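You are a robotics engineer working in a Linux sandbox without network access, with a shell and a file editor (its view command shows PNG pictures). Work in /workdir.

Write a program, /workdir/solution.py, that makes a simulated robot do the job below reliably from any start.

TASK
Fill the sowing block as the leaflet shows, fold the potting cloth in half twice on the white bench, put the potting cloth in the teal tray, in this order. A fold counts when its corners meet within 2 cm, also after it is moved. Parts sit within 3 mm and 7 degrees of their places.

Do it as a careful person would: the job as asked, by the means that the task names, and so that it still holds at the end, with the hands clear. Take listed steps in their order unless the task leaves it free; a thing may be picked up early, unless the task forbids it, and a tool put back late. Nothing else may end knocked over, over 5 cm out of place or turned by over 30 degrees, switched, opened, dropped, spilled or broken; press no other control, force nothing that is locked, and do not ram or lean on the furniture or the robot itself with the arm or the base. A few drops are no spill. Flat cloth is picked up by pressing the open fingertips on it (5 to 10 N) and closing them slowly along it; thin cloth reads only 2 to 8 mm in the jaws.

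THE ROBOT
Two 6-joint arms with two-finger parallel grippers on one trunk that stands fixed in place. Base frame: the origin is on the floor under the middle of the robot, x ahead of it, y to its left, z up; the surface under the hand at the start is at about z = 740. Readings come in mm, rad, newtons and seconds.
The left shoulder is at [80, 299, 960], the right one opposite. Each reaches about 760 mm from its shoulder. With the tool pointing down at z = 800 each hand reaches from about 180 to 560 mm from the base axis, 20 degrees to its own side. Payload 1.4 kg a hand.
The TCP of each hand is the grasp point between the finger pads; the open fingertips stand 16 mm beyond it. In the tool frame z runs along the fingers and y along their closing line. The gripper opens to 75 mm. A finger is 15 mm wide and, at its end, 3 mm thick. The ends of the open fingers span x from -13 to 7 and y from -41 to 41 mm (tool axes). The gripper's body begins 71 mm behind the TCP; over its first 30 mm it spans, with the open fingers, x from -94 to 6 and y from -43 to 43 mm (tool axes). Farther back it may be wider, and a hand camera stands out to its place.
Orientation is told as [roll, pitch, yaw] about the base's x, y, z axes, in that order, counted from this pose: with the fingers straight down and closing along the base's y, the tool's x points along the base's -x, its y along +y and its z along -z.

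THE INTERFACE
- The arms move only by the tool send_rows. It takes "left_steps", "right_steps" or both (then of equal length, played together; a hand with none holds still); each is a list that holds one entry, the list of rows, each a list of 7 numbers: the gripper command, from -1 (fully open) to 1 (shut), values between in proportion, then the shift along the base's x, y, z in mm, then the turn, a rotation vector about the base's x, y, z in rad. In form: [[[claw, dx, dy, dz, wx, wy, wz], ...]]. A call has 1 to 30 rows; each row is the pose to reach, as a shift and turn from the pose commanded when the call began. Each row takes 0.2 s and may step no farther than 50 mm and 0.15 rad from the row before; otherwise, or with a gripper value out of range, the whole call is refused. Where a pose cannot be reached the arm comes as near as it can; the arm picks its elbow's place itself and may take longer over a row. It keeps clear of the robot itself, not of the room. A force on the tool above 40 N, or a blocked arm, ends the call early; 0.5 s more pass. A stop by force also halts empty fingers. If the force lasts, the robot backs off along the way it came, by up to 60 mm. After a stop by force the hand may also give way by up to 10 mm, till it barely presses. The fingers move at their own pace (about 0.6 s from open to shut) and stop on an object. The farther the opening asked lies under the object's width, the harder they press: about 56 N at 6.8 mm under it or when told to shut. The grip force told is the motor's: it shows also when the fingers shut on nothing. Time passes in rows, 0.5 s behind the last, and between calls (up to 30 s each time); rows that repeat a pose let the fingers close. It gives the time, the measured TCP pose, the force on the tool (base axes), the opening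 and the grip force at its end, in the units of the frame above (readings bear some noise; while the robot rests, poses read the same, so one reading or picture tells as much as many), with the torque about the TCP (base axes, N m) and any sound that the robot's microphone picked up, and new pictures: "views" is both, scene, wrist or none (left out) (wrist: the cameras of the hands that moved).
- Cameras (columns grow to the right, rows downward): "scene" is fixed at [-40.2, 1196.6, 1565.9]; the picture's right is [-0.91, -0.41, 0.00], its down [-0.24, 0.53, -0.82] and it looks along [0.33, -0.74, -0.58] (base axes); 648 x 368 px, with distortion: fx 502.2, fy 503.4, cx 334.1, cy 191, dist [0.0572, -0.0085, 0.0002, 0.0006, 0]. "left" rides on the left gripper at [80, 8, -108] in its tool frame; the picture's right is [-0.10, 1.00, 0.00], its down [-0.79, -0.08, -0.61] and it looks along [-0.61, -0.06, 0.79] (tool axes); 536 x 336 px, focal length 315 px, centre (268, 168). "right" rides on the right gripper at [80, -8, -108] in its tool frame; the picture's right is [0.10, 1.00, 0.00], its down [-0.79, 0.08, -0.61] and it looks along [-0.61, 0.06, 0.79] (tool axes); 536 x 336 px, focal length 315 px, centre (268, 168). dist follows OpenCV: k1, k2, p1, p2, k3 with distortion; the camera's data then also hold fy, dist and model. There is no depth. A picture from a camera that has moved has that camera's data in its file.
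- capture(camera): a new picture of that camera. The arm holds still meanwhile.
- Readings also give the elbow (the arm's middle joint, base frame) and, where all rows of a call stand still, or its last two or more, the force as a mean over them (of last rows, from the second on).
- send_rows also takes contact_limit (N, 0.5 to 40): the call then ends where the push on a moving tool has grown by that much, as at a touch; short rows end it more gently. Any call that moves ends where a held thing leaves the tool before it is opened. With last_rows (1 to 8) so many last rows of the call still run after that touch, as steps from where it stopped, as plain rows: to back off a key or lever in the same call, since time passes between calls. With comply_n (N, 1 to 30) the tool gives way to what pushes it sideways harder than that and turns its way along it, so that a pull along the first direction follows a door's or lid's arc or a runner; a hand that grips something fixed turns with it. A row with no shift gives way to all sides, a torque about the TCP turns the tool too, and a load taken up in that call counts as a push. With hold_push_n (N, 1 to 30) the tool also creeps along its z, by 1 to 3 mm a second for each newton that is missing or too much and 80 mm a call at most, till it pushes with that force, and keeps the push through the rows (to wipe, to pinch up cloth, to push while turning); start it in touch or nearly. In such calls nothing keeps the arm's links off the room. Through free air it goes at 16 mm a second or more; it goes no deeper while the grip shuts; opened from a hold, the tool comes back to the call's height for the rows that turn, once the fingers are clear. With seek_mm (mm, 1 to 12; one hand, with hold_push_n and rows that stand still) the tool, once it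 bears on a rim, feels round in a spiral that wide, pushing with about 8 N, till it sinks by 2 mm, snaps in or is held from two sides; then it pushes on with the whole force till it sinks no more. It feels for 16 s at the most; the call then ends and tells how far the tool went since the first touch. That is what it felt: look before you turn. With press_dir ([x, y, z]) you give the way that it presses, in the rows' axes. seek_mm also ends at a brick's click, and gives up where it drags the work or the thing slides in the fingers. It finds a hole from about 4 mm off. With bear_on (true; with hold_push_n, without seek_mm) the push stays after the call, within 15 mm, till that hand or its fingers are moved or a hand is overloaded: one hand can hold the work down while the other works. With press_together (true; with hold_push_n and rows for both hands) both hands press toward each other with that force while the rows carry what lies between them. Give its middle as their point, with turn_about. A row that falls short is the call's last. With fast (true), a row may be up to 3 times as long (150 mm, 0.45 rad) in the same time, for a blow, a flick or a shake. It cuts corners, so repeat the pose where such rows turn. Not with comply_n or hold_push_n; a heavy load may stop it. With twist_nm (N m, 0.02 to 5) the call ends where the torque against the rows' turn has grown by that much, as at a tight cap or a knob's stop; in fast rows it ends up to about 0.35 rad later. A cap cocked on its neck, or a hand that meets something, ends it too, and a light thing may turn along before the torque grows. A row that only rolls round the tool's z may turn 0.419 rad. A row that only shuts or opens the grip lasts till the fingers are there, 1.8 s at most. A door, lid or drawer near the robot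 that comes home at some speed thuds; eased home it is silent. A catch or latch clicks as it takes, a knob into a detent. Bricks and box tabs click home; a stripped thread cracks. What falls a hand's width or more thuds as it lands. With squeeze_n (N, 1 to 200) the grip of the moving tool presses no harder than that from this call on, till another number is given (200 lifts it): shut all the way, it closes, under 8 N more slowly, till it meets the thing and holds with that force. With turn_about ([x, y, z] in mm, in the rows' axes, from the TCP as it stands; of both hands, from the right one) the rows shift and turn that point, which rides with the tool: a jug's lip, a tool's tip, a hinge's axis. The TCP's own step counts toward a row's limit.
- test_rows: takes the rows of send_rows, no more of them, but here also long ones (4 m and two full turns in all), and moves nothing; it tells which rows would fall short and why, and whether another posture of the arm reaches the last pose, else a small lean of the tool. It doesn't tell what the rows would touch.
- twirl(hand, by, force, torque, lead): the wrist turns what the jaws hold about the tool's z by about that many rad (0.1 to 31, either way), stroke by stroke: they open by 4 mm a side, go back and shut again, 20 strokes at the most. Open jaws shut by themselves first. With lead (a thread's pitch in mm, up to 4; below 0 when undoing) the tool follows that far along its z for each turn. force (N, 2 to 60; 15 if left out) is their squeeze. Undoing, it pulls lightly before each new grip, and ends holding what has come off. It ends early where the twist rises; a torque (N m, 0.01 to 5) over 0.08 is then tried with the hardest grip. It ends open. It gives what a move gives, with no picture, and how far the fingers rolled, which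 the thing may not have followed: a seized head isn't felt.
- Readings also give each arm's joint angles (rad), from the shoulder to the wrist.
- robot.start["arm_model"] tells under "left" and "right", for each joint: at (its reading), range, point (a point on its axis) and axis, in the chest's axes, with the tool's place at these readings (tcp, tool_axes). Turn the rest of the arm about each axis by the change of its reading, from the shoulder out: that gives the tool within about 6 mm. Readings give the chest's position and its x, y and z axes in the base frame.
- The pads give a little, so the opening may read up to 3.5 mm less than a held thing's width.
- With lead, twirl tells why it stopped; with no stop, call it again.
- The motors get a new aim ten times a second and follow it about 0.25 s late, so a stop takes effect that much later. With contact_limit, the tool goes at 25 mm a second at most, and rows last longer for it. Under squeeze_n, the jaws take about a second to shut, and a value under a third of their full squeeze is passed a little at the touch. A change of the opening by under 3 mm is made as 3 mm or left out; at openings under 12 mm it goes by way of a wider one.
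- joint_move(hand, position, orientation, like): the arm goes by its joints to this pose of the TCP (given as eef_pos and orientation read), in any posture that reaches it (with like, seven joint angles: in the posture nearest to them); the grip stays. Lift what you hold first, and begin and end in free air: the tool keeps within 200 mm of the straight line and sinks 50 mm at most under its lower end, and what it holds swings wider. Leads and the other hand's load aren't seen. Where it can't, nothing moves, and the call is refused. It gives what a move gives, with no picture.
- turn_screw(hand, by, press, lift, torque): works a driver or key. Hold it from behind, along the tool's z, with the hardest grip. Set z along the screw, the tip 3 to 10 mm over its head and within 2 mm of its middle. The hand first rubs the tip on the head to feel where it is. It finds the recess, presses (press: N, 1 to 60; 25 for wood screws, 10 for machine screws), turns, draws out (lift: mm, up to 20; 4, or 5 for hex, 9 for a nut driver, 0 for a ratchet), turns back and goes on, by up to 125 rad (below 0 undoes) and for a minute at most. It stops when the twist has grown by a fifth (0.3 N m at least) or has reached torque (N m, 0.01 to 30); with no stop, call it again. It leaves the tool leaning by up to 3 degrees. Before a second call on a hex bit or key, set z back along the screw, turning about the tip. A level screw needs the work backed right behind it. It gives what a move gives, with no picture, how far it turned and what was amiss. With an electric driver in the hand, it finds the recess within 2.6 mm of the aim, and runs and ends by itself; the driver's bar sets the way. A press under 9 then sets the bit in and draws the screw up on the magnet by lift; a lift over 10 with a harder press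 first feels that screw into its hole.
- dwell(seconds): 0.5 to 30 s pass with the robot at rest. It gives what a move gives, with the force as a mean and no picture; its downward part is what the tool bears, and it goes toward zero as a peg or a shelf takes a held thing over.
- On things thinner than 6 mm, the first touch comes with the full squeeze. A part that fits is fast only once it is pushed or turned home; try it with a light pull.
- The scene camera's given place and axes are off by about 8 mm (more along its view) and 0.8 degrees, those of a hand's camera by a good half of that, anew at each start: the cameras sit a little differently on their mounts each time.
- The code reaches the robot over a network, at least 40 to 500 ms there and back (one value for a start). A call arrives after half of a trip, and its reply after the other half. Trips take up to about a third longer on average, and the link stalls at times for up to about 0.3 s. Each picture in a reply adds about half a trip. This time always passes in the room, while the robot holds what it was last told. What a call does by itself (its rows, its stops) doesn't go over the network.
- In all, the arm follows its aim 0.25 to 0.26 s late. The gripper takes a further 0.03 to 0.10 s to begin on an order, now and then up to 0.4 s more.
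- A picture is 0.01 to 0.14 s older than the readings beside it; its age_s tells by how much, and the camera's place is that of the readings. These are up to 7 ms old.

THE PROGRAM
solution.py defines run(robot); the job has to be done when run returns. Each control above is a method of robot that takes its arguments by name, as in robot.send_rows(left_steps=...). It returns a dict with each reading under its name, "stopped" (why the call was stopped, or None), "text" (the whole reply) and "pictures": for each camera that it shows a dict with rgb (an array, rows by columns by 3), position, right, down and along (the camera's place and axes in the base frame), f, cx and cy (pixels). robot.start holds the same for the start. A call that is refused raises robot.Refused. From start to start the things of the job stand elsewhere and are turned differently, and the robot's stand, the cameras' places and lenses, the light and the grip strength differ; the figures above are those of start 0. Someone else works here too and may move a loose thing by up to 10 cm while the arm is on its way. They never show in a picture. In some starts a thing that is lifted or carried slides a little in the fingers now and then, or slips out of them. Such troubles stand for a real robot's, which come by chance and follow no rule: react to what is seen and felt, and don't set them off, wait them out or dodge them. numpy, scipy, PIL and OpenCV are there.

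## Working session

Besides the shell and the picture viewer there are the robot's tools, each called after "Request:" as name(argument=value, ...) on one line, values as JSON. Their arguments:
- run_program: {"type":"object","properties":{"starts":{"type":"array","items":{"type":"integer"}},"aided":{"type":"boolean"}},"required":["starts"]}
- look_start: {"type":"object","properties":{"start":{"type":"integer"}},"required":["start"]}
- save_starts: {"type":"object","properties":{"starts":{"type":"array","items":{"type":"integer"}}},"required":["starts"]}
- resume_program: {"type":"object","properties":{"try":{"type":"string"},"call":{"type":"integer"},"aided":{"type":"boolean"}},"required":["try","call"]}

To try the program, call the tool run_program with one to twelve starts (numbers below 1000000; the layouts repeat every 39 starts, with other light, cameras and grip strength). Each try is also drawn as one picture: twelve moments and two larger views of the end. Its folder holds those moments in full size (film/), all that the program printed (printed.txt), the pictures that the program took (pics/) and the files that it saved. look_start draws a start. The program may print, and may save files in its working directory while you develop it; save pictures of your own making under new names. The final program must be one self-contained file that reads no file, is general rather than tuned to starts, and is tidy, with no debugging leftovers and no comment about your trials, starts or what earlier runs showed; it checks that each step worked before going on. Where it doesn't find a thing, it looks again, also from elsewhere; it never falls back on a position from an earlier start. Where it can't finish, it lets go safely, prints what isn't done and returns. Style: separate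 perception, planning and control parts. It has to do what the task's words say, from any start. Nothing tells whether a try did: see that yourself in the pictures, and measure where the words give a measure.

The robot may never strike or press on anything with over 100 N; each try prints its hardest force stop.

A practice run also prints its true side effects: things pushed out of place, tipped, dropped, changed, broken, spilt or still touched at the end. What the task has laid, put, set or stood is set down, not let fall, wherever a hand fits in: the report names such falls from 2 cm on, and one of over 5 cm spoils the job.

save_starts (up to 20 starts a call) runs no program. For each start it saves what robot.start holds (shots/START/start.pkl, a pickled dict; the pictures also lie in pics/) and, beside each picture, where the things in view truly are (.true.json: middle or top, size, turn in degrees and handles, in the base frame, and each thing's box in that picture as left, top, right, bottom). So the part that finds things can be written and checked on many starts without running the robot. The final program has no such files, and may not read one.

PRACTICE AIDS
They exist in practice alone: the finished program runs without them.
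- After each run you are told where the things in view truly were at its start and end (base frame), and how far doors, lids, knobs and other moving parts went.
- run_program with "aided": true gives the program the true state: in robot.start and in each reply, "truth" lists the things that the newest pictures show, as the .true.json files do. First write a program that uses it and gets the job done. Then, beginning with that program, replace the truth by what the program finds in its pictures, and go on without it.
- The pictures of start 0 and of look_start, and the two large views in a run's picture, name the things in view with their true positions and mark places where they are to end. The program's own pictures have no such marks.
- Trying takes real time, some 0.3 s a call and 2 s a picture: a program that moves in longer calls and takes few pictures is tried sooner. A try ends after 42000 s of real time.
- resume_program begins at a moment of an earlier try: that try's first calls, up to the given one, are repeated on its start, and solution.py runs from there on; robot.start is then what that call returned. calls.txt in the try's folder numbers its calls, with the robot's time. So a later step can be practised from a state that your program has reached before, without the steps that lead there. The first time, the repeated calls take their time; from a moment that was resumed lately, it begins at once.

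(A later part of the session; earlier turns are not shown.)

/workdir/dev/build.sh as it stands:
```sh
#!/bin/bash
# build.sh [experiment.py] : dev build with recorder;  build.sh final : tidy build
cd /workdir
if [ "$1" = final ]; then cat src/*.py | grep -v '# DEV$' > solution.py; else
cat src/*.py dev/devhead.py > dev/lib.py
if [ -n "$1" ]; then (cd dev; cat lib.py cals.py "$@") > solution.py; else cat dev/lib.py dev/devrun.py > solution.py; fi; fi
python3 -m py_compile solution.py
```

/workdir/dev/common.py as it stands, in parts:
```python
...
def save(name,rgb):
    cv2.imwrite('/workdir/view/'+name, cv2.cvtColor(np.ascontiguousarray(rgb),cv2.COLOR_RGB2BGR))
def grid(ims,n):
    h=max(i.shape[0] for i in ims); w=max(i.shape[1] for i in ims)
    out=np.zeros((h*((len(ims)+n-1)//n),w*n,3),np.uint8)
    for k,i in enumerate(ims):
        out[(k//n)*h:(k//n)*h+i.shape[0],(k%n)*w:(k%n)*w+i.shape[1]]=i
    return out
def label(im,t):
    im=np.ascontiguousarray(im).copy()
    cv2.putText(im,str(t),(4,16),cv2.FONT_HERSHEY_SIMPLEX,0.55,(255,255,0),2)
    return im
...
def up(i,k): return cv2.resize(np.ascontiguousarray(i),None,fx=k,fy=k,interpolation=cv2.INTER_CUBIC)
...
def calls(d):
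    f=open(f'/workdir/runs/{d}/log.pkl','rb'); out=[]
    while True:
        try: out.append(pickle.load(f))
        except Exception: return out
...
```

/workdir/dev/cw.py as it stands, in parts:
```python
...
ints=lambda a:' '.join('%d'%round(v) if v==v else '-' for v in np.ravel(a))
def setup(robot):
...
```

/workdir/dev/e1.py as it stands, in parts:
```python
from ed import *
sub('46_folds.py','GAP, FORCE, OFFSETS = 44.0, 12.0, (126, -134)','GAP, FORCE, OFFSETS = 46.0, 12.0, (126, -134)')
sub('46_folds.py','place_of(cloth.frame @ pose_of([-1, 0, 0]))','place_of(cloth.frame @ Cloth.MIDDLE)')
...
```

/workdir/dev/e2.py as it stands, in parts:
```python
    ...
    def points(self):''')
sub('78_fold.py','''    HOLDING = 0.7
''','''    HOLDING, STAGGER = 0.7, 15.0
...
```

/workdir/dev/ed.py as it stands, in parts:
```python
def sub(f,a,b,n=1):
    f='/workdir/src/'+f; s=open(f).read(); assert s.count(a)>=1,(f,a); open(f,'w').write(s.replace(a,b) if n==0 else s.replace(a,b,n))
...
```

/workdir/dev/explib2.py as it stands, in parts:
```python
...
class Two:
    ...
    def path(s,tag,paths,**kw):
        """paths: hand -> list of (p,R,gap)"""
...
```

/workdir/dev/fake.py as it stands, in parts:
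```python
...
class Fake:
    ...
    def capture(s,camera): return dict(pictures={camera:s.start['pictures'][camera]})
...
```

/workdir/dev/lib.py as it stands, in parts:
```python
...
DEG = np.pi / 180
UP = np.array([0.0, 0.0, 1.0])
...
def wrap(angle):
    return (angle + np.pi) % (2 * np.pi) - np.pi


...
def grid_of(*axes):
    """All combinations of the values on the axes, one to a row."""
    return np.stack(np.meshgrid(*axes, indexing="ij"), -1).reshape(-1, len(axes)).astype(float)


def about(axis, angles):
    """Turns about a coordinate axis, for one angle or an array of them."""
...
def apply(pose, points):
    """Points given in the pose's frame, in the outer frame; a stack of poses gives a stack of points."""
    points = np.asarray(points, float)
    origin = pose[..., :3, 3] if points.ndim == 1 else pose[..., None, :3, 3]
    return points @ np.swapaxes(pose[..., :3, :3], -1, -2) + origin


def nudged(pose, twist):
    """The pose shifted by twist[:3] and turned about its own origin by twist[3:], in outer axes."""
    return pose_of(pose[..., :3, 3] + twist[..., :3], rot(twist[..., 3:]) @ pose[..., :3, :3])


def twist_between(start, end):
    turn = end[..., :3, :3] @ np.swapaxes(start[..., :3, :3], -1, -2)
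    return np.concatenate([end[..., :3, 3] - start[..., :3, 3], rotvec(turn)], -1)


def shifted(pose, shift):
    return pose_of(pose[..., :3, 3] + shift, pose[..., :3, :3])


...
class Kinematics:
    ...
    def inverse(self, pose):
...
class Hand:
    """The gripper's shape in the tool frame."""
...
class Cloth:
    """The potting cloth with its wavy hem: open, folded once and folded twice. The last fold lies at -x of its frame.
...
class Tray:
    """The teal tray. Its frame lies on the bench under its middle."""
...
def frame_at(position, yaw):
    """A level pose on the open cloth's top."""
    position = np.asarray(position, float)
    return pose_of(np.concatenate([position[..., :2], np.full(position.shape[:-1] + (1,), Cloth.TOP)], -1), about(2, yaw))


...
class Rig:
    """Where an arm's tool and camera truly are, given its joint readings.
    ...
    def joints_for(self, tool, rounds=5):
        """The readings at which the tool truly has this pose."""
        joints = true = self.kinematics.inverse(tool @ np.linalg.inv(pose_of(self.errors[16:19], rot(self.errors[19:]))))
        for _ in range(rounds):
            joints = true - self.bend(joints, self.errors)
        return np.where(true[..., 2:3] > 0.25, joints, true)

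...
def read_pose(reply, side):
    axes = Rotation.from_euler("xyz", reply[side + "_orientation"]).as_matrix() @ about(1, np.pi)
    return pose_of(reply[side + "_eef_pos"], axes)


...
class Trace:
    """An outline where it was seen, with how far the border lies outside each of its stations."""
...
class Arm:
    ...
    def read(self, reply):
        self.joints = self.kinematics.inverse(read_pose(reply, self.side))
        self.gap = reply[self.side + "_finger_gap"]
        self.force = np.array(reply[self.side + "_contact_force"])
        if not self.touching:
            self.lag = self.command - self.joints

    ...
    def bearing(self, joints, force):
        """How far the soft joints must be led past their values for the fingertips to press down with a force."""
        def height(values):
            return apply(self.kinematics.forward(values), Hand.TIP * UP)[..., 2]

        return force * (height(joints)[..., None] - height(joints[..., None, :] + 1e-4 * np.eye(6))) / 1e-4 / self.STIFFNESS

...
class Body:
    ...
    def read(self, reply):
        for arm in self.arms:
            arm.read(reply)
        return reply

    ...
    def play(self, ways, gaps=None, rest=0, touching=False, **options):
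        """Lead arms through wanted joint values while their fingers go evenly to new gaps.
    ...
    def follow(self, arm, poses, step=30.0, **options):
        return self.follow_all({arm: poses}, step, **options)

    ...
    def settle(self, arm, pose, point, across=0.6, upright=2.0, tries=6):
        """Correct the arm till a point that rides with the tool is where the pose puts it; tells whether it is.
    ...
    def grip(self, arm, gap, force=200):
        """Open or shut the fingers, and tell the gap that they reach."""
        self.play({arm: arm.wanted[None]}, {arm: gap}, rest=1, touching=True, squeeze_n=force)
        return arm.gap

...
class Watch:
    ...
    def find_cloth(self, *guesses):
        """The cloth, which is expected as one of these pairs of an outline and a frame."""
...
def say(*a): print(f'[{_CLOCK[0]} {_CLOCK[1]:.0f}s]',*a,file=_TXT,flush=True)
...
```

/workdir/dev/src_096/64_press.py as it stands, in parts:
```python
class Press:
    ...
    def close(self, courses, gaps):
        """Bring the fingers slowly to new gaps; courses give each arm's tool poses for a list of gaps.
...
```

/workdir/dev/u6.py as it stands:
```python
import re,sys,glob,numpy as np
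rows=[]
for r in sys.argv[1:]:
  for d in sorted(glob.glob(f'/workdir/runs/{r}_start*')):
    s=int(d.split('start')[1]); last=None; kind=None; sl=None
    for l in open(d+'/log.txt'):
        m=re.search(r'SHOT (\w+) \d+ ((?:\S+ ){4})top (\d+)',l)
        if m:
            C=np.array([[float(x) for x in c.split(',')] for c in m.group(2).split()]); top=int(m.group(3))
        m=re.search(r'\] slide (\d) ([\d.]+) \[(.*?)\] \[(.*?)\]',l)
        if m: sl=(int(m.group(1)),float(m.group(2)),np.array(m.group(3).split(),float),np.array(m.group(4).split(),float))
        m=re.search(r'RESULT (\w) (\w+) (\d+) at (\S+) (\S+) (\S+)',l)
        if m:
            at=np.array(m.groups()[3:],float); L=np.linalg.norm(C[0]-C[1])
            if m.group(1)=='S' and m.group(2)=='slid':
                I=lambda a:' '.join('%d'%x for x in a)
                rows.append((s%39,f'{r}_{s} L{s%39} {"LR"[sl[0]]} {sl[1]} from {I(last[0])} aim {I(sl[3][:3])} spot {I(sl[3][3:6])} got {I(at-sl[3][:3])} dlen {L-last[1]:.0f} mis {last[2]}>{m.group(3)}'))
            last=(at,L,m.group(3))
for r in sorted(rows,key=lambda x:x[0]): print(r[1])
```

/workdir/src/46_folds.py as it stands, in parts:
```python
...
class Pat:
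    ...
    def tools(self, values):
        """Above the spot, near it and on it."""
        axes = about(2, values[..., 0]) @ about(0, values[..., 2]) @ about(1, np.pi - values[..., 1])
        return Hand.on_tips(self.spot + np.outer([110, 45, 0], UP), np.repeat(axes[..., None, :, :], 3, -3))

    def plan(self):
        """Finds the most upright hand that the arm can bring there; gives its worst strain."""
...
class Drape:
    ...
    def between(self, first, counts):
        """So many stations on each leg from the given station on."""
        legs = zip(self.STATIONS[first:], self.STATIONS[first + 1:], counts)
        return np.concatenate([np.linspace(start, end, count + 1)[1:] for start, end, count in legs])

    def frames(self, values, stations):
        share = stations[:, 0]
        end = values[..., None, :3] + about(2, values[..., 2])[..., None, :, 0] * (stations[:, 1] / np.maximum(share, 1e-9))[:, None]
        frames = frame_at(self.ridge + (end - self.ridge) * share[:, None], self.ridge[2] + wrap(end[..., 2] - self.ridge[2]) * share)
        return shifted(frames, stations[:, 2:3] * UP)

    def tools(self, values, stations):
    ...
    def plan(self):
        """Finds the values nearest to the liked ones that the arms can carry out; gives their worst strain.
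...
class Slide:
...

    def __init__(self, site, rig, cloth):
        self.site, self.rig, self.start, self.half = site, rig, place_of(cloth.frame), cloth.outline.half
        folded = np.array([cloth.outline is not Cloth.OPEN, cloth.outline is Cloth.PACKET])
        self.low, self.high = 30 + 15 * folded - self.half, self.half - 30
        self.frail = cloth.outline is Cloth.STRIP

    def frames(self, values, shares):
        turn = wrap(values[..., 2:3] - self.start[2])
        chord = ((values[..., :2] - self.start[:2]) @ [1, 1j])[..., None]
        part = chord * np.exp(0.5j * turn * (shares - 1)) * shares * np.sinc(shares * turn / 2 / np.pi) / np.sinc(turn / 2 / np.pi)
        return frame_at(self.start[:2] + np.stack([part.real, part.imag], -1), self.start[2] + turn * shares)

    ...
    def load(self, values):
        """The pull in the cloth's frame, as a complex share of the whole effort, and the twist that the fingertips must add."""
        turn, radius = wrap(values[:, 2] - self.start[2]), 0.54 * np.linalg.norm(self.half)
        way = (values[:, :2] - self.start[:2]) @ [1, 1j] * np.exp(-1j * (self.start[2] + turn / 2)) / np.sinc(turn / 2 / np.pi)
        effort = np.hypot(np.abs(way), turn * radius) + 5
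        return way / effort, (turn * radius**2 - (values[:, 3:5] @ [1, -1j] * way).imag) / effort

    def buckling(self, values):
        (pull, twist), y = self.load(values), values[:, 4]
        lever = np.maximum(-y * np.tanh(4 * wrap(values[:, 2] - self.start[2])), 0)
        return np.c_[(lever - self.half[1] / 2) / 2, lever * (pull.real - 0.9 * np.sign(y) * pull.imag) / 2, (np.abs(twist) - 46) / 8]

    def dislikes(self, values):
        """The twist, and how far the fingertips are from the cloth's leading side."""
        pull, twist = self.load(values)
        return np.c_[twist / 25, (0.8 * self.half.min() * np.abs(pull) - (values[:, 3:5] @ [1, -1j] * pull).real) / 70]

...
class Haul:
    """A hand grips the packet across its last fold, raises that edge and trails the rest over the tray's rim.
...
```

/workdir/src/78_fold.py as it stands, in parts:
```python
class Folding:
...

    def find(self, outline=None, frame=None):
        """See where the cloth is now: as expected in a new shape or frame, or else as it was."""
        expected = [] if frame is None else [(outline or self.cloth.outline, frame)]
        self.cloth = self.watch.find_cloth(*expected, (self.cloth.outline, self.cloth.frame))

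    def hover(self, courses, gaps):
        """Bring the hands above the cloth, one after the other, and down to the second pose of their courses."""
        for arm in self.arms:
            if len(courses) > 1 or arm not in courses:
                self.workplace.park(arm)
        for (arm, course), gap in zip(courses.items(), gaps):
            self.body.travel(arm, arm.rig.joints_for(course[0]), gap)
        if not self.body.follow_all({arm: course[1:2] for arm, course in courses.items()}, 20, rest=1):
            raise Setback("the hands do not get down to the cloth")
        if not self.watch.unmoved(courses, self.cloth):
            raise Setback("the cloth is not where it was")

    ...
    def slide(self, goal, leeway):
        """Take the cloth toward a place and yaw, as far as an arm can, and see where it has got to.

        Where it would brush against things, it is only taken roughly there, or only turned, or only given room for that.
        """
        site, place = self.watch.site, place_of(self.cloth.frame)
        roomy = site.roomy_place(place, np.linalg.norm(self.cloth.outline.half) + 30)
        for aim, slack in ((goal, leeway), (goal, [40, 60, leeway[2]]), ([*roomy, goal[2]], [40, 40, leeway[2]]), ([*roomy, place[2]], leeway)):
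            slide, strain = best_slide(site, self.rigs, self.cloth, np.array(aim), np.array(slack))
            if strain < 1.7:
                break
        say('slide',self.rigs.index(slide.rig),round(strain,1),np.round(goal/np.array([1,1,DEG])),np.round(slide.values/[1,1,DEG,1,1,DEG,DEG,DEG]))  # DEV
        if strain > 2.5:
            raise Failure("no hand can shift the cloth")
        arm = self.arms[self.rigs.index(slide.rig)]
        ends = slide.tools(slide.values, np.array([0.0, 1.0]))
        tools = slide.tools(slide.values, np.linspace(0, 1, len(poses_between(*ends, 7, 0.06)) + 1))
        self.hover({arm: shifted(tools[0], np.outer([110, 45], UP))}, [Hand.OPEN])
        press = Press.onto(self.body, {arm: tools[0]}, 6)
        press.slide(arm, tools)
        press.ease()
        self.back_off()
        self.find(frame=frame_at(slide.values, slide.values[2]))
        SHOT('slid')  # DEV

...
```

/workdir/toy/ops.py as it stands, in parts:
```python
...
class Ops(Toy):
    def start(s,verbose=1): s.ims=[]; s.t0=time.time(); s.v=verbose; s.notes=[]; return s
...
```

```bash
cd /workdir/dev; cat > /tmp/e.py <<'E'
from ed import *
f='46_folds.py'
between(f,'''        (pull, twist), y = self.load(values)''','''    def dislikes(''','''        (pull, twist), turning = self.load(values), np.tanh(4 * wrap(values[:, 2] - self.start[2]))
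        lever = -values[:, 4] * turning
        bend = np.maximum(lever + 40 * turning**2, 0) * (pull.real + 0.9 * turning * pull.imag)
        return np.c_[(lever - self.half[1] / 2) / 2, bend / 3, (np.abs(twist) - 46) / 8]

''')
f='78_fold.py'
between(f,'''    def find(self, outline=None''','''    def hover(''','''    def find(self, outline=None, frame=None):
        """See where the cloth is now, which is expected in a new frame if one is given. A new shape may not have come about."""
        before = (self.cloth.outline, self.cloth.frame if outline or frame is None else frame)
        self.cloth = self.watch.find_cloth(*[(outline, frame)] * bool(outline), before)

''')
sub(f,'''        self.find(frame=frame_at(slide.values, slide.values[2]))''','''        self.find(frame=slide.frames(slide.values, np.array([slide.FOLLOWED]))[0])''')
sub('46_folds.py','''    def __init__(self, site, rig, cloth):
        self.site, self.rig, self.start, self.half''','''    FOLLOWED = 0.85

    def __init__(self, site, rig, cloth):
        self.site, self.rig, self.start, self.half''')
E
PYTHONPATH=. python3 /tmp/e.py; cat cw.py v1.py; sed -e "s/m.group(1)=='S'/m.group(1)=='P'/" u6.py > u11.py; python3 u11.py 095 096 | sed 's/dlen [-0-9]* //'
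```

```text
FARM={16:(309.1,319.4),55:(306.4,332.4),94:(301.1,256.2),133:(279.7,277.1),172:(293.9,264.8),211:(303.7,253.7),250:(324.6,272.0)}
ints=lambda a:' '.join('%d'%round(v) if v==v else '-' for v in np.ravel(a))
def setup(robot):
    global SHOT
    robot,W=begin(robot); F=Folding(W); T=robot.T; F.robot=robot
    F.number=next((k for k,v in FARM.items() if np.abs(np.array(robot.start['left_eef_pos'][:2])-v).max()<1.5),W.number)
    W.places={p:pose_of([*T[p.name]['centre'][:2],BENCH]) for p in PARTS if p.name in T}; init=Site.__init__
    def site(s,*a):
        init(s,*a); s.boxes['block']=(s.boxes['block'][0],np.r_[Block.HALF,15]); s.boxes.update({p.name:(P,np.array([16,16,80])) for p,P in W.places.items() if P[1,3]<260})
    Site.__init__=site
    def shot(tag):
        W.body.read(robot.dwell(seconds=.5)); robot.capture(camera='scene'); t=T['potting cloth']; C=np.array(t['own_corners']); n=_CLOCK[0]
        if tag in('gathered','pinched','hang','laid','gripped','in','beak','under','over','press','push'):
            for a in W.body.arms: robot.capture(camera=a.side)
        say('SHOT',tag,n,' '.join('%d,%d,%d'%tuple(c-[0,0,740]) for c in C),'top',int(t['top_z']-740),'g',W.left.gap,W.right.gap)
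        if tag in('start','slid','fold','tray'):
            c=F.cloth; D=apply(np.linalg.inv(c.frame),C)[:,:2]; kind={Cloth.OPEN:'O',Cloth.STRIP:'S',Cloth.PACKET:'P'}[c.outline]
            d=lambda i,j:np.linalg.norm(C[i]-C[j]); sp=0 if kind=='O' else max(d(0,3),d(1,2)) if kind=='S' else max(d(i,j) for i in range(4) for j in range(4))
            say('RESULT',kind,tag,round(sp),'at',ints(place_of(c.frame)/[1,1,DEG]),'|',' '.join('%d,%d'%tuple(np.round(p)) for p in D)); say('OFFS',kind,' | '.join(map(ints,c.offsets.reshape(4,5))))
    SHOT=shot; return F
def run(robot):
    F=setup(robot); v=dict(V.get(F.number,{})); say('RESULT',v); vary(F,v)
    try: F.fold_once(); F.fold_again(); F.put_away()
    except Exception: say('RESULT FAILED',traceback.format_exc()[-300:]); SHOT('end')
V={}
def vary(F,v): pass
096_117 L0 R 0.0 from 432 -120 -7 aim 317 -144 121 spot 14 45 -74 got 39 -20 -145 mis 25>23
096_117 L0 R 0.1 from 356 -164 -24 aim 306 -139 122 spot 51 16 0 got 17 9 -191 mis 23>23
096_117 L0 R 0.1 from 323 -130 -69 aim 320 -143 119 spot -31 16 188 got -9 5 29 mis 23>23
095_41 L2 R 0.1 from 412 -63 -4 aim 485 -88 106 spot -25 -3 -17 got -9 -9 -6 mis 13>17
096_119 L2 R 0.1 from 423 -65 -2 aim 479 -94 111 spot -36 -1 0 got -2 -5 -11 mis 15>14
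095_82 L4 R 0.1 from 411 -47 -2 aim 561 -132 101 spot -18 -3 28 got -1 -5 -3 mis 14>14
095_84 L6 R 0.0 from 395 -137 4 aim 381 -78 72 spot 51 -1 0 got 9 -6 -3 mis 18>17
095_84 L6 R 0.0 from 390 -84 69 aim 564 -132 73 spot 2 -33 -81 got -9 8 0 mis 17>18
095_85 L7 R 0.1 from 412 -67 -3 aim 438 -209 85 spot -29 5 -11 got -9 3 -3 mis 17>17
096_126 L9 R 0.1 from 417 -85 -8 aim 531 -89 82 spot -5 -18 -54 got -16 -11 -3 mis 27>26
096_126 L9 R 0.1 from 515 -100 79 aim 537 -92 80 spot 5 -12 -43 got -18 -7 -1 mis 26>26
096_126 L9 R 0.1 from 519 -99 79 aim 543 -92 78 spot 13 -17 -55 got -19 -3 0 mis 26>26
095_88 L10 R 0.1 from 412 -55 5 aim 564 -157 95 spot -23 -4 -20 got -7 -7 -4 mis 35>37
096_127 L10 R 0.1 from 405 -67 -8 aim 566 -159 95 spot -24 -3 -19 got -7 -7 -1 mis 17>16
096_135 L18 R 0.1 from 343 -118 -10 aim 486 -181 79 spot -25 -3 -16 got -14 -16 1 mis 15>15
096_135 L18 R 0.0 from 472 -197 80 aim 498 -184 74 spot 25 -4 -22 got -17 -5 -1 mis 15>15
096_141 L24 R 0.0 from 399 -78 7 aim 378 -56 92 spot 51 -1 0 got 10 2 -6 mis 14>15
096_143 L26 L 0.1 from 400 -39 5 aim 469 -13 91 spot 3 -40 -91 got -1 -8 -16 mis 21>22
095_66 L27 L 1.1 from 405 -58 3 aim 498 -19 75 spot 12 -39 -88 got 4 -9 -2 mis 24>24
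096_144 L27 R 1.1 from 407 -57 5 aim 497 -22 75 spot 0 -27 70 got -1 -10 -7 mis 15>15
095_68 L29 R 0.3 from 405 -58 -1 aim 487 -120 106 spot -35 -1 -3 got -2 -6 -5 mis 14>14
095_73 L34 R 0.1 from 380 -91 -10 aim 429 -183 101 spot -36 16 0 got -5 -2 -3 mis 21>22
096_151 L34 R 0.1 from 387 -109 -9 aim 423 -186 102 spot -36 16 0 got -7 -3 -5 mis 15>15
095_74 L35 R 0.1 from 413 -56 0 aim 668 -137 79 spot 1 -27 -71 got 2 2 -1 mis 18>18
095_75 L36 R 0.1 from 355 -90 -20 aim 312 -161 95 spot -8 29 -47 got 2 9 -8 mis 16>15
095_76 L37 R 0.2 from 386 -96 -2 aim 397 -187 114 spot -33 16 -5 got -2 8 -10 mis 14>16
095_77 L38 R 0.1 from 423 -40 -10 aim 578 -136 87 spot 1 -28 -72 got -10 -6 -1 mis 144>137
096_155 L38 R 0.1 from 408 -58 -8 aim 578 -139 86 spot 2 -33 -79 got -7 -2 -1 mis 16>16
```

```bash
cd /workdir/dev; cat > /tmp/e.py <<'E'
from ed import *
between('64_press.py','''    def slide(self, arm, tools, gap=None):''','''    def close(''','''    def drag(self, arm, tools):
        way = arm.rig.joints_for(tools)
        done = self.body.play({arm: way + arm.bearing(way, self.force)}, rest=2, touching=True)
        self.joints[arm] = way[-1] if done else arm.joints
        return done

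    def slide(self, arm, tools):
        """Take the cloth along through closely spaced tool poses, and on by what the friction has held the soft arm back."""
        if self.drag(arm, tools):
            short = (apply(tools[-1], Hand.TIP * UP) - apply(arm.pose, Hand.TIP * UP)) * [1, 1, 0]
            say('  short',short)  # DEV
            self.drag(arm, shifted(tools[-1], np.outer([0.3, 0.6, 0.9], np.clip(short, -20, 20))))

''')
E
PYTHONPATH=. python3 /tmp/e.py; python3 t88.py 096; cat t94.py | head -20; python3 t94.py 096_126:setback:0 096_126:fold:1 096_117:fold:1 096_143:fold:1 096_144:fold:1 096_127:fold:1
```

```text
096 117 tilt 26 lean 40 | 4.4:0 2.0:1 2.0:1 2.0:5 22.0:5
096 119 tilt 24 lean 38 | 3.0:0 3.0:0 2.6:2 3.0:4 21.8:4
096 127 tilt 15 lean 37 | 3.8:0 2.7:0 2.7:1 2.7:5 21.7:4
096 135 tilt 7 lean 37 | 2.3:1 1.4:1 1.3:1 1.3:4 22.3:4
096 141 tilt 4 lean 40 | 1.9:1 1.9:1 1.9:2 1.9:4 21.9:4
096 143 tilt 7 lean 40 | 2.6:0 2.6:0 2.4:1 2.4:0 21.6:1
096 144 tilt 8 lean 39 | 2.7:1 2.3:1 2.3:1 2.3:4 22.0:4
096 151 tilt 23 lean 39 | 0.0:1 0.0:1 0.0:1 24.8:1
096 155 tilt 23 lean 40 | 3.8:1 3.8:1 3.8:1 3.8:3 21.8:3
from rect import *
ims=[]
for a in sys.argv[1:]:
    run,tag,k=a.split(':'); V,F,C=runviews(run,tag,int(k))
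    for v,rgb in V: ims.append(label(rectify(v,rgb,F,(-125,-200),(125,200),2,1),a[4:]))
save('a.png',grid(ims,6))Traceback (most recent call last):
  File "/workdir/dev/t94.py", line 4, in <module>
    run,tag,k=a.split(':'); V,F,C=runviews(run,tag,int(k))
                                  ~~~~~~~~^^^^^^^^^^^^^^^^
  File "/workdir/dev/rect.py", line 6, in runviews
    m=list(re.finditer(rf'SHOT {tag} (\d+) (\S+ \S+ \S+ \S+)[^\n]*\n[^\n]*RESULT (\w) \w+ \d+ at (\S+) (\S+) (\S+)',log))[k]
      ~~~~~~~~~~~~~~~~~~~~~~~~~~~~~~~~~~~~~~~~~~~~~~~~~~~~~~~~~~~~~~~~~~~~~~~~~~~~~~~~~~~~~~~~~~~~~~~~~~~~~~~~~~~~~~~~~~~^^^
IndexError: list index out of range
```

View /workdir/view/a.png

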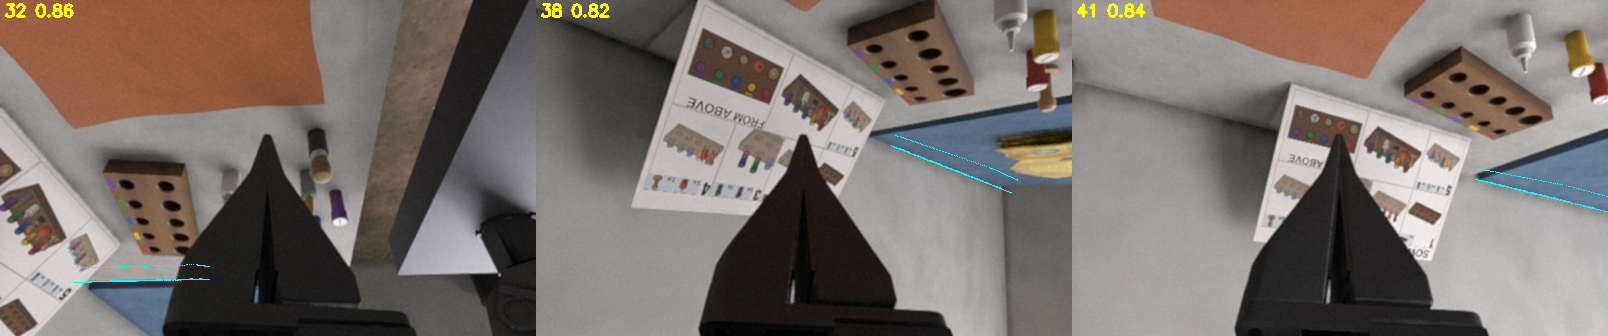

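```bash
cd /workdir/dev; sed -n '/RESULT P slid/,$p' ../runs/096_start151/log.txt | grep -v "settle\|search\|unmoved" | cut -c1-150; python3 t94.py 096_126:slid:4 096_151:slid:1 096_117:fold:1  096_144:fold:1 
```

```text
[595 1045s] RESULT P slid 15 at 416 -189 97 | 75,79 74,82 77,84 78,74
[595 1045s] OFFS P 2 1 -2 -2 -2 | -1 0 -1 2 5 | 0 3 0 -5 -12 | -25 0 1 3 4
[604 1059s] haul 0.7 [416, -189, 97, 2, 0, 23, 27, 39, 14]
[610 1071s] SHOT beak 610 328,-125,14 326,-126,1 323,-124,3 333,-121,13 top 34 g 29.5 43.0
[612 1075s] SETBACK the fold is not in the fingers
[613 1075s] SHOT setback 612 328,-125,14 326,-125,1 323,-123,3 333,-121,13 top 34 g 29.5 0.0
[635 1112s] haul 0.5 [415, -185, 98, 2, 0, 19, 25, 40, 13]
[641 1123s] SHOT beak 641 327,-121,14 325,-122,1 323,-120,3 333,-117,13 top 34 g 29.5 42.0
[643 1127s] SETBACK the fold is not in the fingers
[644 1127s] SHOT setback 643 327,-119,14 325,-120,1 323,-117,3 333,-115,13 top 34 g 29.5 0.0
[666 1163s] haul 0.2 [415, -183, 98, -3, 2, 16, 23, 40, 9]
[672 1174s] SHOT beak 672 327,-119,14 325,-119,1 323,-117,3 333,-115,13 top 34 g 29.5 42.0
[674 1179s] SHOT gripped 674 325,-110,14 323,-111,1 321,-108,3 331,-106,13 top 36 g 29.5 1.5
[676 1187s] SHOT in 676 396,-385,22 395,-388,5 393,-384,7 401,-379,17 top 39 g 29.5 1.2
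[687 1208s] SHOT tray 687 395,-385,22 395,-387,5 393,-384,7 401,-379,17 top 38 g 29.5 0.0
[687 1208s] RESULT P tray 17 at 493 -439 104 | 76,83 74,83 77,84 80,75
[687 1208s] OFFS P 0 0 -2 -1 -2 | 0 -1 -2 1 2 | 0 1 0 -6 -14 | - -3 -2 1 3
[705 1235s] SHOT patted 704 395,-382,18 395,-387,5 393,-384,7 401,-379,16 top 38 g 29.5 6.0
[706 1237s] END
```

View /workdir/view/a.png

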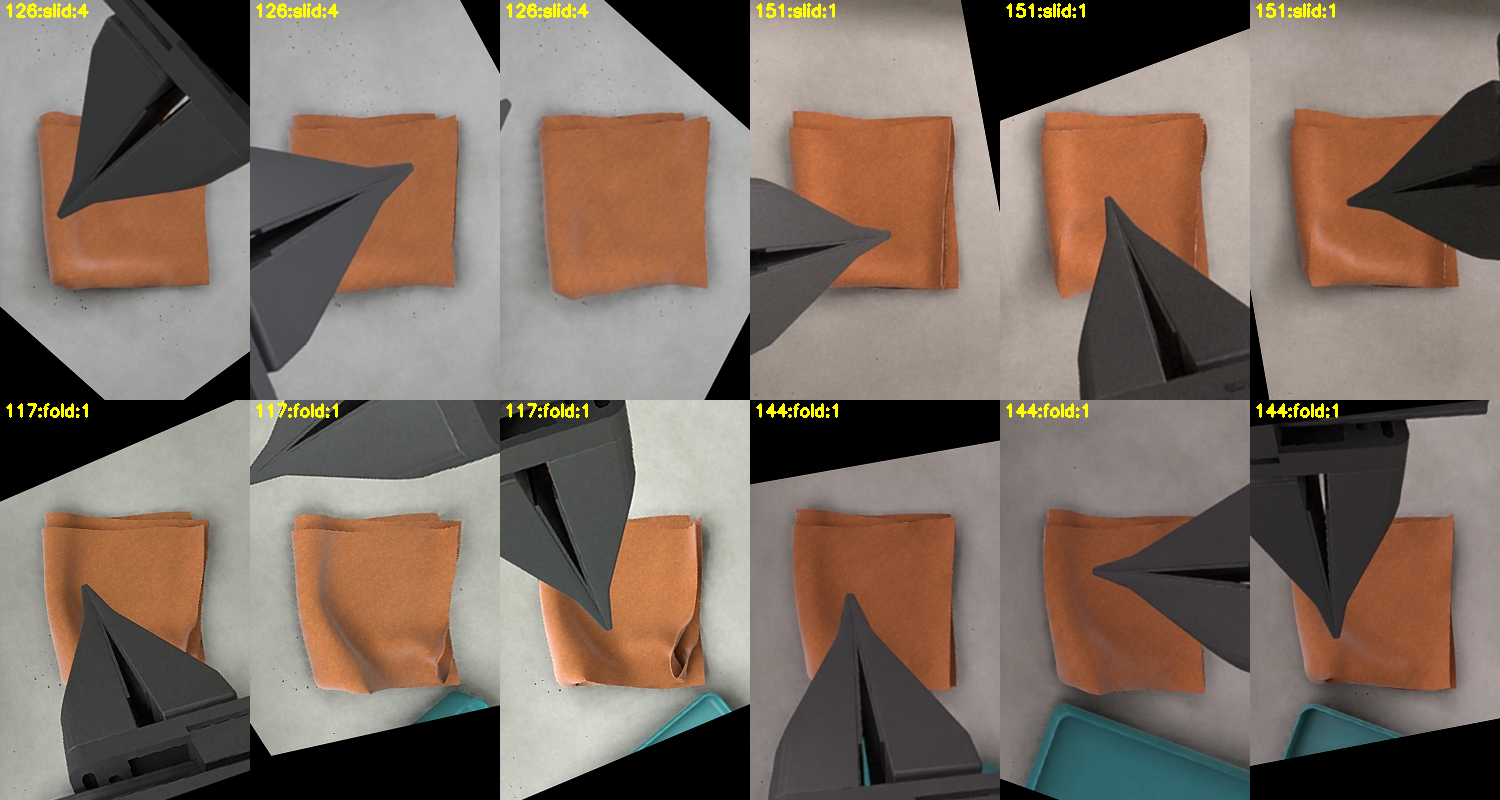

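```bash
cd /workdir/dev; cat t88.py; cat > u12.py <<'E'
from off import *
import re
for r in sys.argv[1:]:
  for d in sorted(glob.glob(f'/workdir/runs/{r}_start*')):
    if not os.path.exists(d+'/cal.pkl'): continue
    log=open(d+'/log.txt').read(); c=pickle.load(open(d+'/cal.pkl','rb')); L=calls(os.path.basename(d)); rig=Rig(c['start'],'right'); rig.errors=c['rigs']['right'][0]
    tool=lambda n: rig.tool(rig.kinematics.inverse(read_pose(L[n][2],'right')))
    def tips(n):
        g=L[n][2]['right_finger_gap']/2; P=apply(tool(n),grid_of([-5.2,5.9],[-g-2.4,-g,g,g+2.4],[16])); return P
    zp=[tips(int(m.group(1)))[:,2].min()-740 for m in re.finditer(r'SHOT press (\d+)',log)]
    for m in re.finditer(r'SHOT beak (\d+) (\S+) (\S+)',log):
        n=int(m.group(1)); s=re.findall(r'search potting cloth \(array\(\[(.*?)\]',log[:m.start()])[-1]; p=np.array(s.split(','),float); F=np.linalg.inv(frame_at(p,p[2]*DEG))
        c1=apply(F,np.array(m.group(3).split(','),float)+[0,0,740])
        out=[]
        for k in (n,n+1,n+2):
            P=apply(F,tips(k)); lo=P[P[:,2].argmin()]; out.append('x%.1f z%.1f F%.1f g%.1f'%(lo[0]+81,lo[2]+1,L[k][2]['right_contact_force'][2],L[k][2]['right_finger_gap']))
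        print(d[-12:],'pressz %.1f'%zp[-1],' | '.join(out))
E
python3 u12.py 095 096
```

```text
"""haul: gap and c0-c2 (packet axes) call by call"""
from common import *; import re,sys,glob
for R in sys.argv[1].split(','):
  for d in sorted(glob.glob(f'/workdir/runs/{R}_start*'),key=lambda d:int(d.split('start')[-1])):
    log=open(d+'/log.txt').read(); m=re.search(r'SHOT beak (\d+).*?SHOT tray (\d+)',log,re.S)
    if not m: continue
    L=calls(d.split('/')[-1]); out=[]; first=None; h=re.findall(r'\] haul (\S+) \[(.*)\]',log[:m.start()])[-1]; v=h[1].split(', ')
    for n,k,r in L[int(m[1]):int(m[2])]:
        t=[x for x in r.get('truth',[]) if x['name']=='potting cloth']
        if not t or 'right_finger_gap' not in r or (n!='send_rows' and first is not None): continue
        C=np.array(t[0]['own_corners']); z=C[0]-C[2]; first=z if first is None else first
        out.append('%.1f:%.0f'%(r['right_finger_gap'],np.linalg.norm((z-first)[:2])))
        if r['right_finger_gap']>15 and len(out)>3: break
    print(R,d.split('start')[-1].ljust(3),'tilt',v[5],'lean',v[7],'|',' '.join(out[1:]))
/095_start41 pressz 0.4 x-28.8 z1.0 F-0.7 g43.0 | x8.8 z2.7 F2.8 g4.4 | x10.5 z5.6 F2.0 g2.5
/095_start66 pressz 1.8 x-25.5 z2.7 F0.0 g42.2 | x12.6 z5.0 F1.9 g4.1 | x12.7 z5.0 F2.4 g4.1
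/095_start68 pressz 1.7 x-27.1 z1.9 F2.9 g42.4 | x8.8 z5.8 F3.9 g3.3 | x11.5 z8.0 F3.1 g2.0
/095_start73 pressz 2.0 x-26.1 z1.9 F2.0 g42.9 | x12.3 z8.3 F2.0 g1.9 | x12.4 z8.1 F3.7 g1.9
/095_start74 pressz 0.3 x-25.7 z3.2 F0.7 g42.0 | x11.3 z4.2 F0.3 g4.0 | x11.4 z4.2 F0.0 g4.0
/095_start75 pressz 2.3 x-32.2 z2.3 F2.0 g41.8 | x6.7 z6.0 F4.8 g3.1 | x6.7 z6.0 F4.0 g3.1
/095_start76 pressz 2.7 x-29.0 z1.5 F2.1 g42.5 | x8.3 z4.7 F-0.7 g3.6 | x9.9 z7.3 F2.5 g2.5
/095_start77 pressz 1.4 x-29.3 z3.3 F-0.7 g41.9 | x11.2 z7.6 F2.0 g2.0 | x11.7 z8.3 F2.5 g1.4
/095_start82 pressz 1.0 x-29.6 z1.9 F2.2 g42.9 | x7.5 z6.3 F2.2 g3.4 | x8.8 z7.9 F2.5 g2.1
/095_start84 pressz 0.9 x-29.9 z3.1 F-0.9 g41.9 | x10.1 z7.2 F2.5 g4.2 | x13.5 z9.9 F4.2 g2.8
/095_start85 pressz -0.1 x-27.0 z0.8 F2.1 g43.0 | x8.1 z2.8 F2.0 g4.3 | x9.8 z4.9 F3.3 g3.0
/095_start88 pressz 0.0 x-26.6 z3.2 F2.9 g41.4 | x9.7 z2.2 F2.0 g0.0 | x9.7 z2.2 F2.1 g0.0
/095_start88 pressz 0.0 x-19.3 z3.3 F1.4 g42.2 | x18.6 z7.5 F1.7 g3.0 | x21.9 z11.2 F3.3 g1.9
096_start117 pressz 1.7 x-31.6 z1.3 F0.6 g42.9 | x2.8 z4.3 F1.3 g4.4 | x7.9 z7.2 F1.8 g2.0
096_start119 pressz 0.4 x-27.4 z1.0 F2.1 g42.2 | x10.0 z5.6 F2.6 g3.0 | x10.1 z5.7 F3.3 g3.0
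096_start126 pressz 1.7 x-28.8 z2.2 F1.6 g42.0 | x9.2 z4.0 F2.2 g0.9 | x9.2 z4.0 F0.9 g0.9
096_start126 pressz 1.7 x-24.6 z2.2 F1.8 g42.9 | x14.6 z4.3 F0.8 g0.0 | x14.6 z4.2 F1.6 g0.0
096_start126 pressz 1.7 x-22.1 z2.1 F1.1 g42.9 | x15.9 z4.5 F1.1 g0.0 | x15.9 z4.5 F1.6 g0.0
096_start126 pressz 1.7 x-18.8 z2.0 F1.7 g42.9 | x19.5 z4.4 F1.3 g0.0 | x19.5 z4.4 F1.9 g0.0
096_start126 pressz 1.7 x-18.4 z2.0 F1.2 g42.9 | x20.8 z4.5 F1.8 g0.0 | x20.8 z4.5 F1.6 g0.0
096_start126 pressz 1.7 x-16.6 z2.1 F1.8 g42.0 | x22.0 z5.2 F0.5 g0.0 | x22.0 z5.2 F1.8 g0.0
096_start127 pressz -0.6 x-25.7 z2.9 F2.8 g41.8 | x12.2 z7.3 F1.1 g3.8 | x13.6 z9.0 F3.0 g2.7
096_start135 pressz 2.5 x-28.9 z3.7 F1.6 g41.8 | x9.3 z5.9 F0.7 g2.3 | x10.4 z7.5 F2.1 g1.4
096_start141 pressz 0.8 x-30.3 z1.7 F1.0 g41.9 | x9.7 z6.3 F2.0 g1.9 | x9.7 z6.3 F1.7 g1.9
096_start143 pressz 1.3 x-29.2 z0.5 F1.0 g42.5 | x12.3 z5.3 F1.6 g2.6 | x12.3 z5.3 F1.8 g2.6
096_start144 pressz 0.8 x-27.5 z1.8 F1.3 g40.3 | x13.3 z7.0 F1.8 g2.7 | x14.7 z8.0 F1.7 g2.3
096_start151 pressz 1.8 x-28.5 z1.4 F2.3 g43.0 | x7.2 z2.0 F0.5 g0.0 | x7.3 z2.1 F0.9 g0.0
096_start151 pressz 1.8 x-20.0 z1.8 F2.1 g42.0 | x15.6 z3.7 F2.8 g0.0 | x15.6 z3.7 F2.4 g0.0
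096_start151 pressz 1.8 x-17.2 z1.7 F1.9 g42.0 | x18.8 z4.2 F1.0 g2.5 | x19.9 z5.5 F2.3 g1.5
096_start155 pressz 2.0 x-25.2 z3.3 F3.4 g41.9 | x12.0 z5.3 F2.2 g3.8 | x12.0 z5.3 F1.8 g3.8
```

```bash
cd /workdir/dev; cat mkres.py; cat p1.py | head -40; grep -n "def begin" -A14 cals.py | cut -c1-200 | head -30
```

```text
"""mkres.py 084_69: dev/resdata.py with resume(robot) -> recorder, workplace"""
import sys,pickle,os,numpy as np
run,n=sys.argv[1].split('_'); d=f'/workdir/runs/{run}_start{n}'; c=pickle.load(open(d+'/cal.pkl','rb'))
st=c.get('start') or pickle.load(open(f'/workdir/shots/{n}/start.pkl','rb'))
def plain(x):
    if isinstance(x,dict): return {k:plain(v) for k,v in x.items() if k not in('rgb','text','truth')}
    if isinstance(x,(list,tuple)): return [plain(v) for v in x]
    return x.tolist() if hasattr(x,'tolist') else x
open('/workdir/dev/resdata.py','w').write('START='+repr(plain(st))+'\nCAL='+repr(plain({k:c[k] for k in('block','rigs')}))+'''
def begin(robot):
    robot=Recorder(robot); st=dict(START); r=robot.dwell(seconds=.5); st.update({k:v for k,v in r.items() if k!='pictures'})
    for p in st['pictures'].values(): p['rgb']=np.full((336,536,3),128,np.uint8)
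    robot.start=START; W=Workplace(robot); W.block=np.array(CAL['block']); W.number=None
    for a in W.body.arms:
        a.rig.errors,a.rig.mount=map(np.array,CAL['rigs'][a.side]); a.read(r); a.take_stock(); a.opening=a.gap
    return robot,W
''')
def run(robot):
    F=setup(robot); T=F.robot.T; F.workplace.places={}; L,R=F.arms; B=F.body
    def tell(t): F.robot.capture(camera='right'); F.robot.capture(camera='left'); print(t,ints(T['teal tray']['centre']),T['teal tray']['yaw'],'|',ints(np.array(T['potting cloth']['own_corners'])[1:2]),'|',ints(L.force),'|',ints(R.force),L.gap,ints(L.pose[:3,3]))
    hold=Hand.on_tips(np.array([470,-478,750.]),about(2,-1*DEG)@about(1,np.pi))
    pull=Hand.on_tips(np.array([452,10,742.]),about(2,-80*DEG)@about(1,np.pi-.25))
    F.watch.unmoved=lambda *a:True
    F.hover({L:shifted(pull,np.outer([110,45],UP)),R:shifted(hold,np.outer([110,45],UP))},[44,30])
    B.follow(R,[hold],10,rest=1); B.grip(R,0); Press.onto(B,{L:pull},12).pinch_up(); B.grip(L,0)
    for k in range(2,9):
        B.follow_all({L:[shifted(pull,np.array([2,20,2])*k)],R:[shifted(hold,np.array([0,-10,0])*k)]},5,rest=1,touching=True); tell('pulled')
    B.follow_all({L:[shifted(pull,np.array([5,25,8]))],R:[hold]},5,rest=1,touching=True); B.grip(L,30); B.grip(R,30); F.back_off(); tell('off')
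2:def begin(robot):
3-    robot=Recorder(robot); W=Workplace(robot); st=robot.start; here=np.array(st['left_eef_pos']+st['right_eef_pos'])
4-    c=[v for k,v in CALS.items() if np.abs(here-k).max()<2]
5-    if c:
6-        W.number,B,rigs=c[0]; W.block=np.array(B)
7-        for a in W.body.arms:
8-            a.rig.errors,m=map(np.array,rigs[a.side]); a.rig.mount=pose_of(m[:3,3],rot(rotvec(m[:3,:3])))
9-        W.views=[]
10-    else: W.views=W.survey(); W.number=None
11-    pickle.dump(dict(block=W.block,rigs={a.side:(a.rig.errors,a.rig.mount) for a in W.body.arms}),open('cal.pkl','wb'))
12-    return robot,W
```

```bash
cd /workdir/dev; cp p1.py p1_tray30.py; cat > p1.py <<'E'
def run(robot):
    F=setup(robot); T=F.robot.T; F.workplace.places={}; L,R=F.arms; B=F.body
    F.watch.edge=160; F.watch.tray=Trace(Tray.OUTER,frame_at([489.7,-359.2],78.6*DEG),np.zeros(20))
    F.cloth=Trace(Cloth.PACKET,frame_at([524.48,-95.04],78.03*DEG),np.ones(20))
    haul=Haul(F.watch.site,R.rig,F.cloth); haul.plan(); tools=haul.tools(haul.values); F.watch.unmoved=lambda *a:True
    F.hover({R:tools[:haul.ON]},[haul.GAP]); on,shut=tools[[haul.ON,haul.SHUT]]
    for force in (0,3):
        B.follow(R,[shifted(on,5*UP)],10,rest=1); B.settle(R,shifted(on,5*UP),Hand.TIP*UP,1.5,2); B.follow(R,[on],5,touching=True)
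        for a,b in((0,0),(0,.3),(.3,.5),(.5,.7),(.7,.85),(.85,1)):
            w=R.rig.joints_for(nudged(on,np.outer(np.linspace(a,b,4)[1:],twist_between(on,shut))))
            B.play({R:w+R.bearing(w,force)},{R:haul.GAP*(1-b)},rest=2,touching=True,squeeze_n=5)
            cv2.imwrite(f'k{force}_{int(b*100):03d}.png',F.robot.capture(camera='right')['pictures']['right']['rgb'][...,::-1])
            print(force,b,R.gap,np.round(apply(np.linalg.inv(F.cloth.frame)@R.pose,Hand.TIP*UP)+[81,0,1],1),ints(T['potting cloth']['own_corners'][1]))
        print(B.grip(R,0)); B.grip(R,haul.GAP); B.follow(R,[tools[haul.NEAR]],10,rest=1)
E
python3 mkres.py 096_126; ./build.sh resdata.py cw.py p1.py
```

```text
(no output)
```

Request:
resume_program(try="096_start126", call=655, aided=true)

```text
start 126: the program ran to its end; ended at 1111 s after 38 calls; force stops 0; side effects: none; picture: runs/097_start126/film.png
truly, at the start (base frame, mm): sowing block middle [547.0, 344.0, 754.0], turned -95.0 degrees; red seed tube middle [270.0, 399.0, 769.0], turned 59.0 degrees; yellow seed tube middle [400.0, 237.0, 769.0], turned -167.0 degrees; blue seed tube middle [370.0, 554.0, 769.0], turned 72.0 degrees; green seed tube middle [442.0, 418.0, 769.0], turned 109.0 degrees; purple seed tube middle [268.0, 345.0, 769.0], turned 173.0 degrees; soil tamper middle [294.0, 558.0, 775.0], turned 22.0 degrees; dust blower middle [334.0, 437.0, 782.0], turned -42.0 degrees; leaf brush middle [276.0, 454.0, 781.0], turned 166.0 degrees; dropper bottle middle [314.0, 255.0, 780.0], turned -116.0 degrees; seedling dibber middle [226.0, 280.0, 784.0], turned 82.0 degrees; potting cloth middle [415.0, 16.0, 741.0], its own corners [[238.0, 183.0, 742.0], [241.0, -141.0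, 741.0], [584.0, -144.0, 741.0], [581.0, 180.0, 741.0]], 100% lying open; white bench top [498.0, 50.0, 740.0], turned -90.0 degrees; teal tray top [490.0, -358.0, 744.0], turned -101.0 degrees
truly, at the end (base frame, mm): sowing block middle [547.0, 344.0, 754.0], turned -95.0 degrees; red seed tube middle [586.0, 444.0, 779.0], turned 9.0 degrees; yellow seed tube middle [582.0, 394.0, 779.0], turned -117.0 degrees; blue seed tube middle [577.0, 343.0, 779.0], turned 37.0 degrees; green seed tube middle [573.0, 291.0, 779.0], turned 91.0 degrees; purple seed tube middle [569.0, 240.0, 779.0], turned 104.0 degrees; soil tamper middle [525.0, 450.0, 785.0], turned 1.0 degrees; dust blower middle [522.0, 399.0, 792.0], turned -47.0 degrees; leaf brush middle [518.0, 347.0, 791.0], turned -145.0 degrees; dropper bottle middle [514.0, 296.0, 790.0], turned -26.0 degrees; seedling dibber middle [508.0, 246.0, 794.0], turned 142.0 degrees; potting cloth middle [524.0, -98.0, 745.0], its own corners [[457.0, -1.0, 749.0], [456.0, -22.0, 741.0], [451.0, -21.0, 743.0], [463.0, 1.0, 749.0]], 27% lying open; white bench top [498.0, 50.0, 740.0], turned -90.0 degrees; teal tray top [490.0, -358.0, 744.0], turned -101.0 degrees; teal tray middle [490.0, -358.0, 752.0], turned -101.0 degrees; potted blunt-leaved haworthia middle [778.0, -290.0, 778.0], turned -95.0 degrees
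0 0 42.0 [-11.4   0.5  17.1] 456 -22 741
0 0.3 30.2 [-5.2 -1.3 13.4] 456 -22 741
0 0.5 21.3 [-0.9 -1.2 10.7] 456 -22 741
0 0.7 12.7 [ 4.  -0.9  8.2] 456 -22 741
0 0.85 5.7 [ 6.4 -1.4  7.7] 456 -22 741
0 1 0.0 [ 9.3 -2.4  6.3] 456 -22 741
0.0
3 0 41.6 [-11.    0.6  16. ] 456 -22 741
3 0.3 29.8 [-11.1   0.1  12.5] 456 -22 741
3 0.5 19.8 [-9.7 -1.1  9.3] 456 -22 741
3 0.7 13.7 [-7.8 -1.6  7.4] 456 -22 741
3 0.85 5.7 [-2.9 -2.4  5.1] 456 -22 741
3 1 0.0 [ 0.7 -0.7  3.1] 456 -22 741
0.0
```

```bash
cd /workdir/dev; cat > k.py <<'E'
from common import *; import sys,glob
ims=[label(up(cv2.imread(f)[30:200,170:370,::-1],1.3),f.split('/')[-1]) for f in sorted(glob.glob(f'/workdir/runs/{sys.argv[1]}*/k*.png'))]
save('a.png',grid(ims,6))
E
python3 k.py 097
```

```text
(no output)
```

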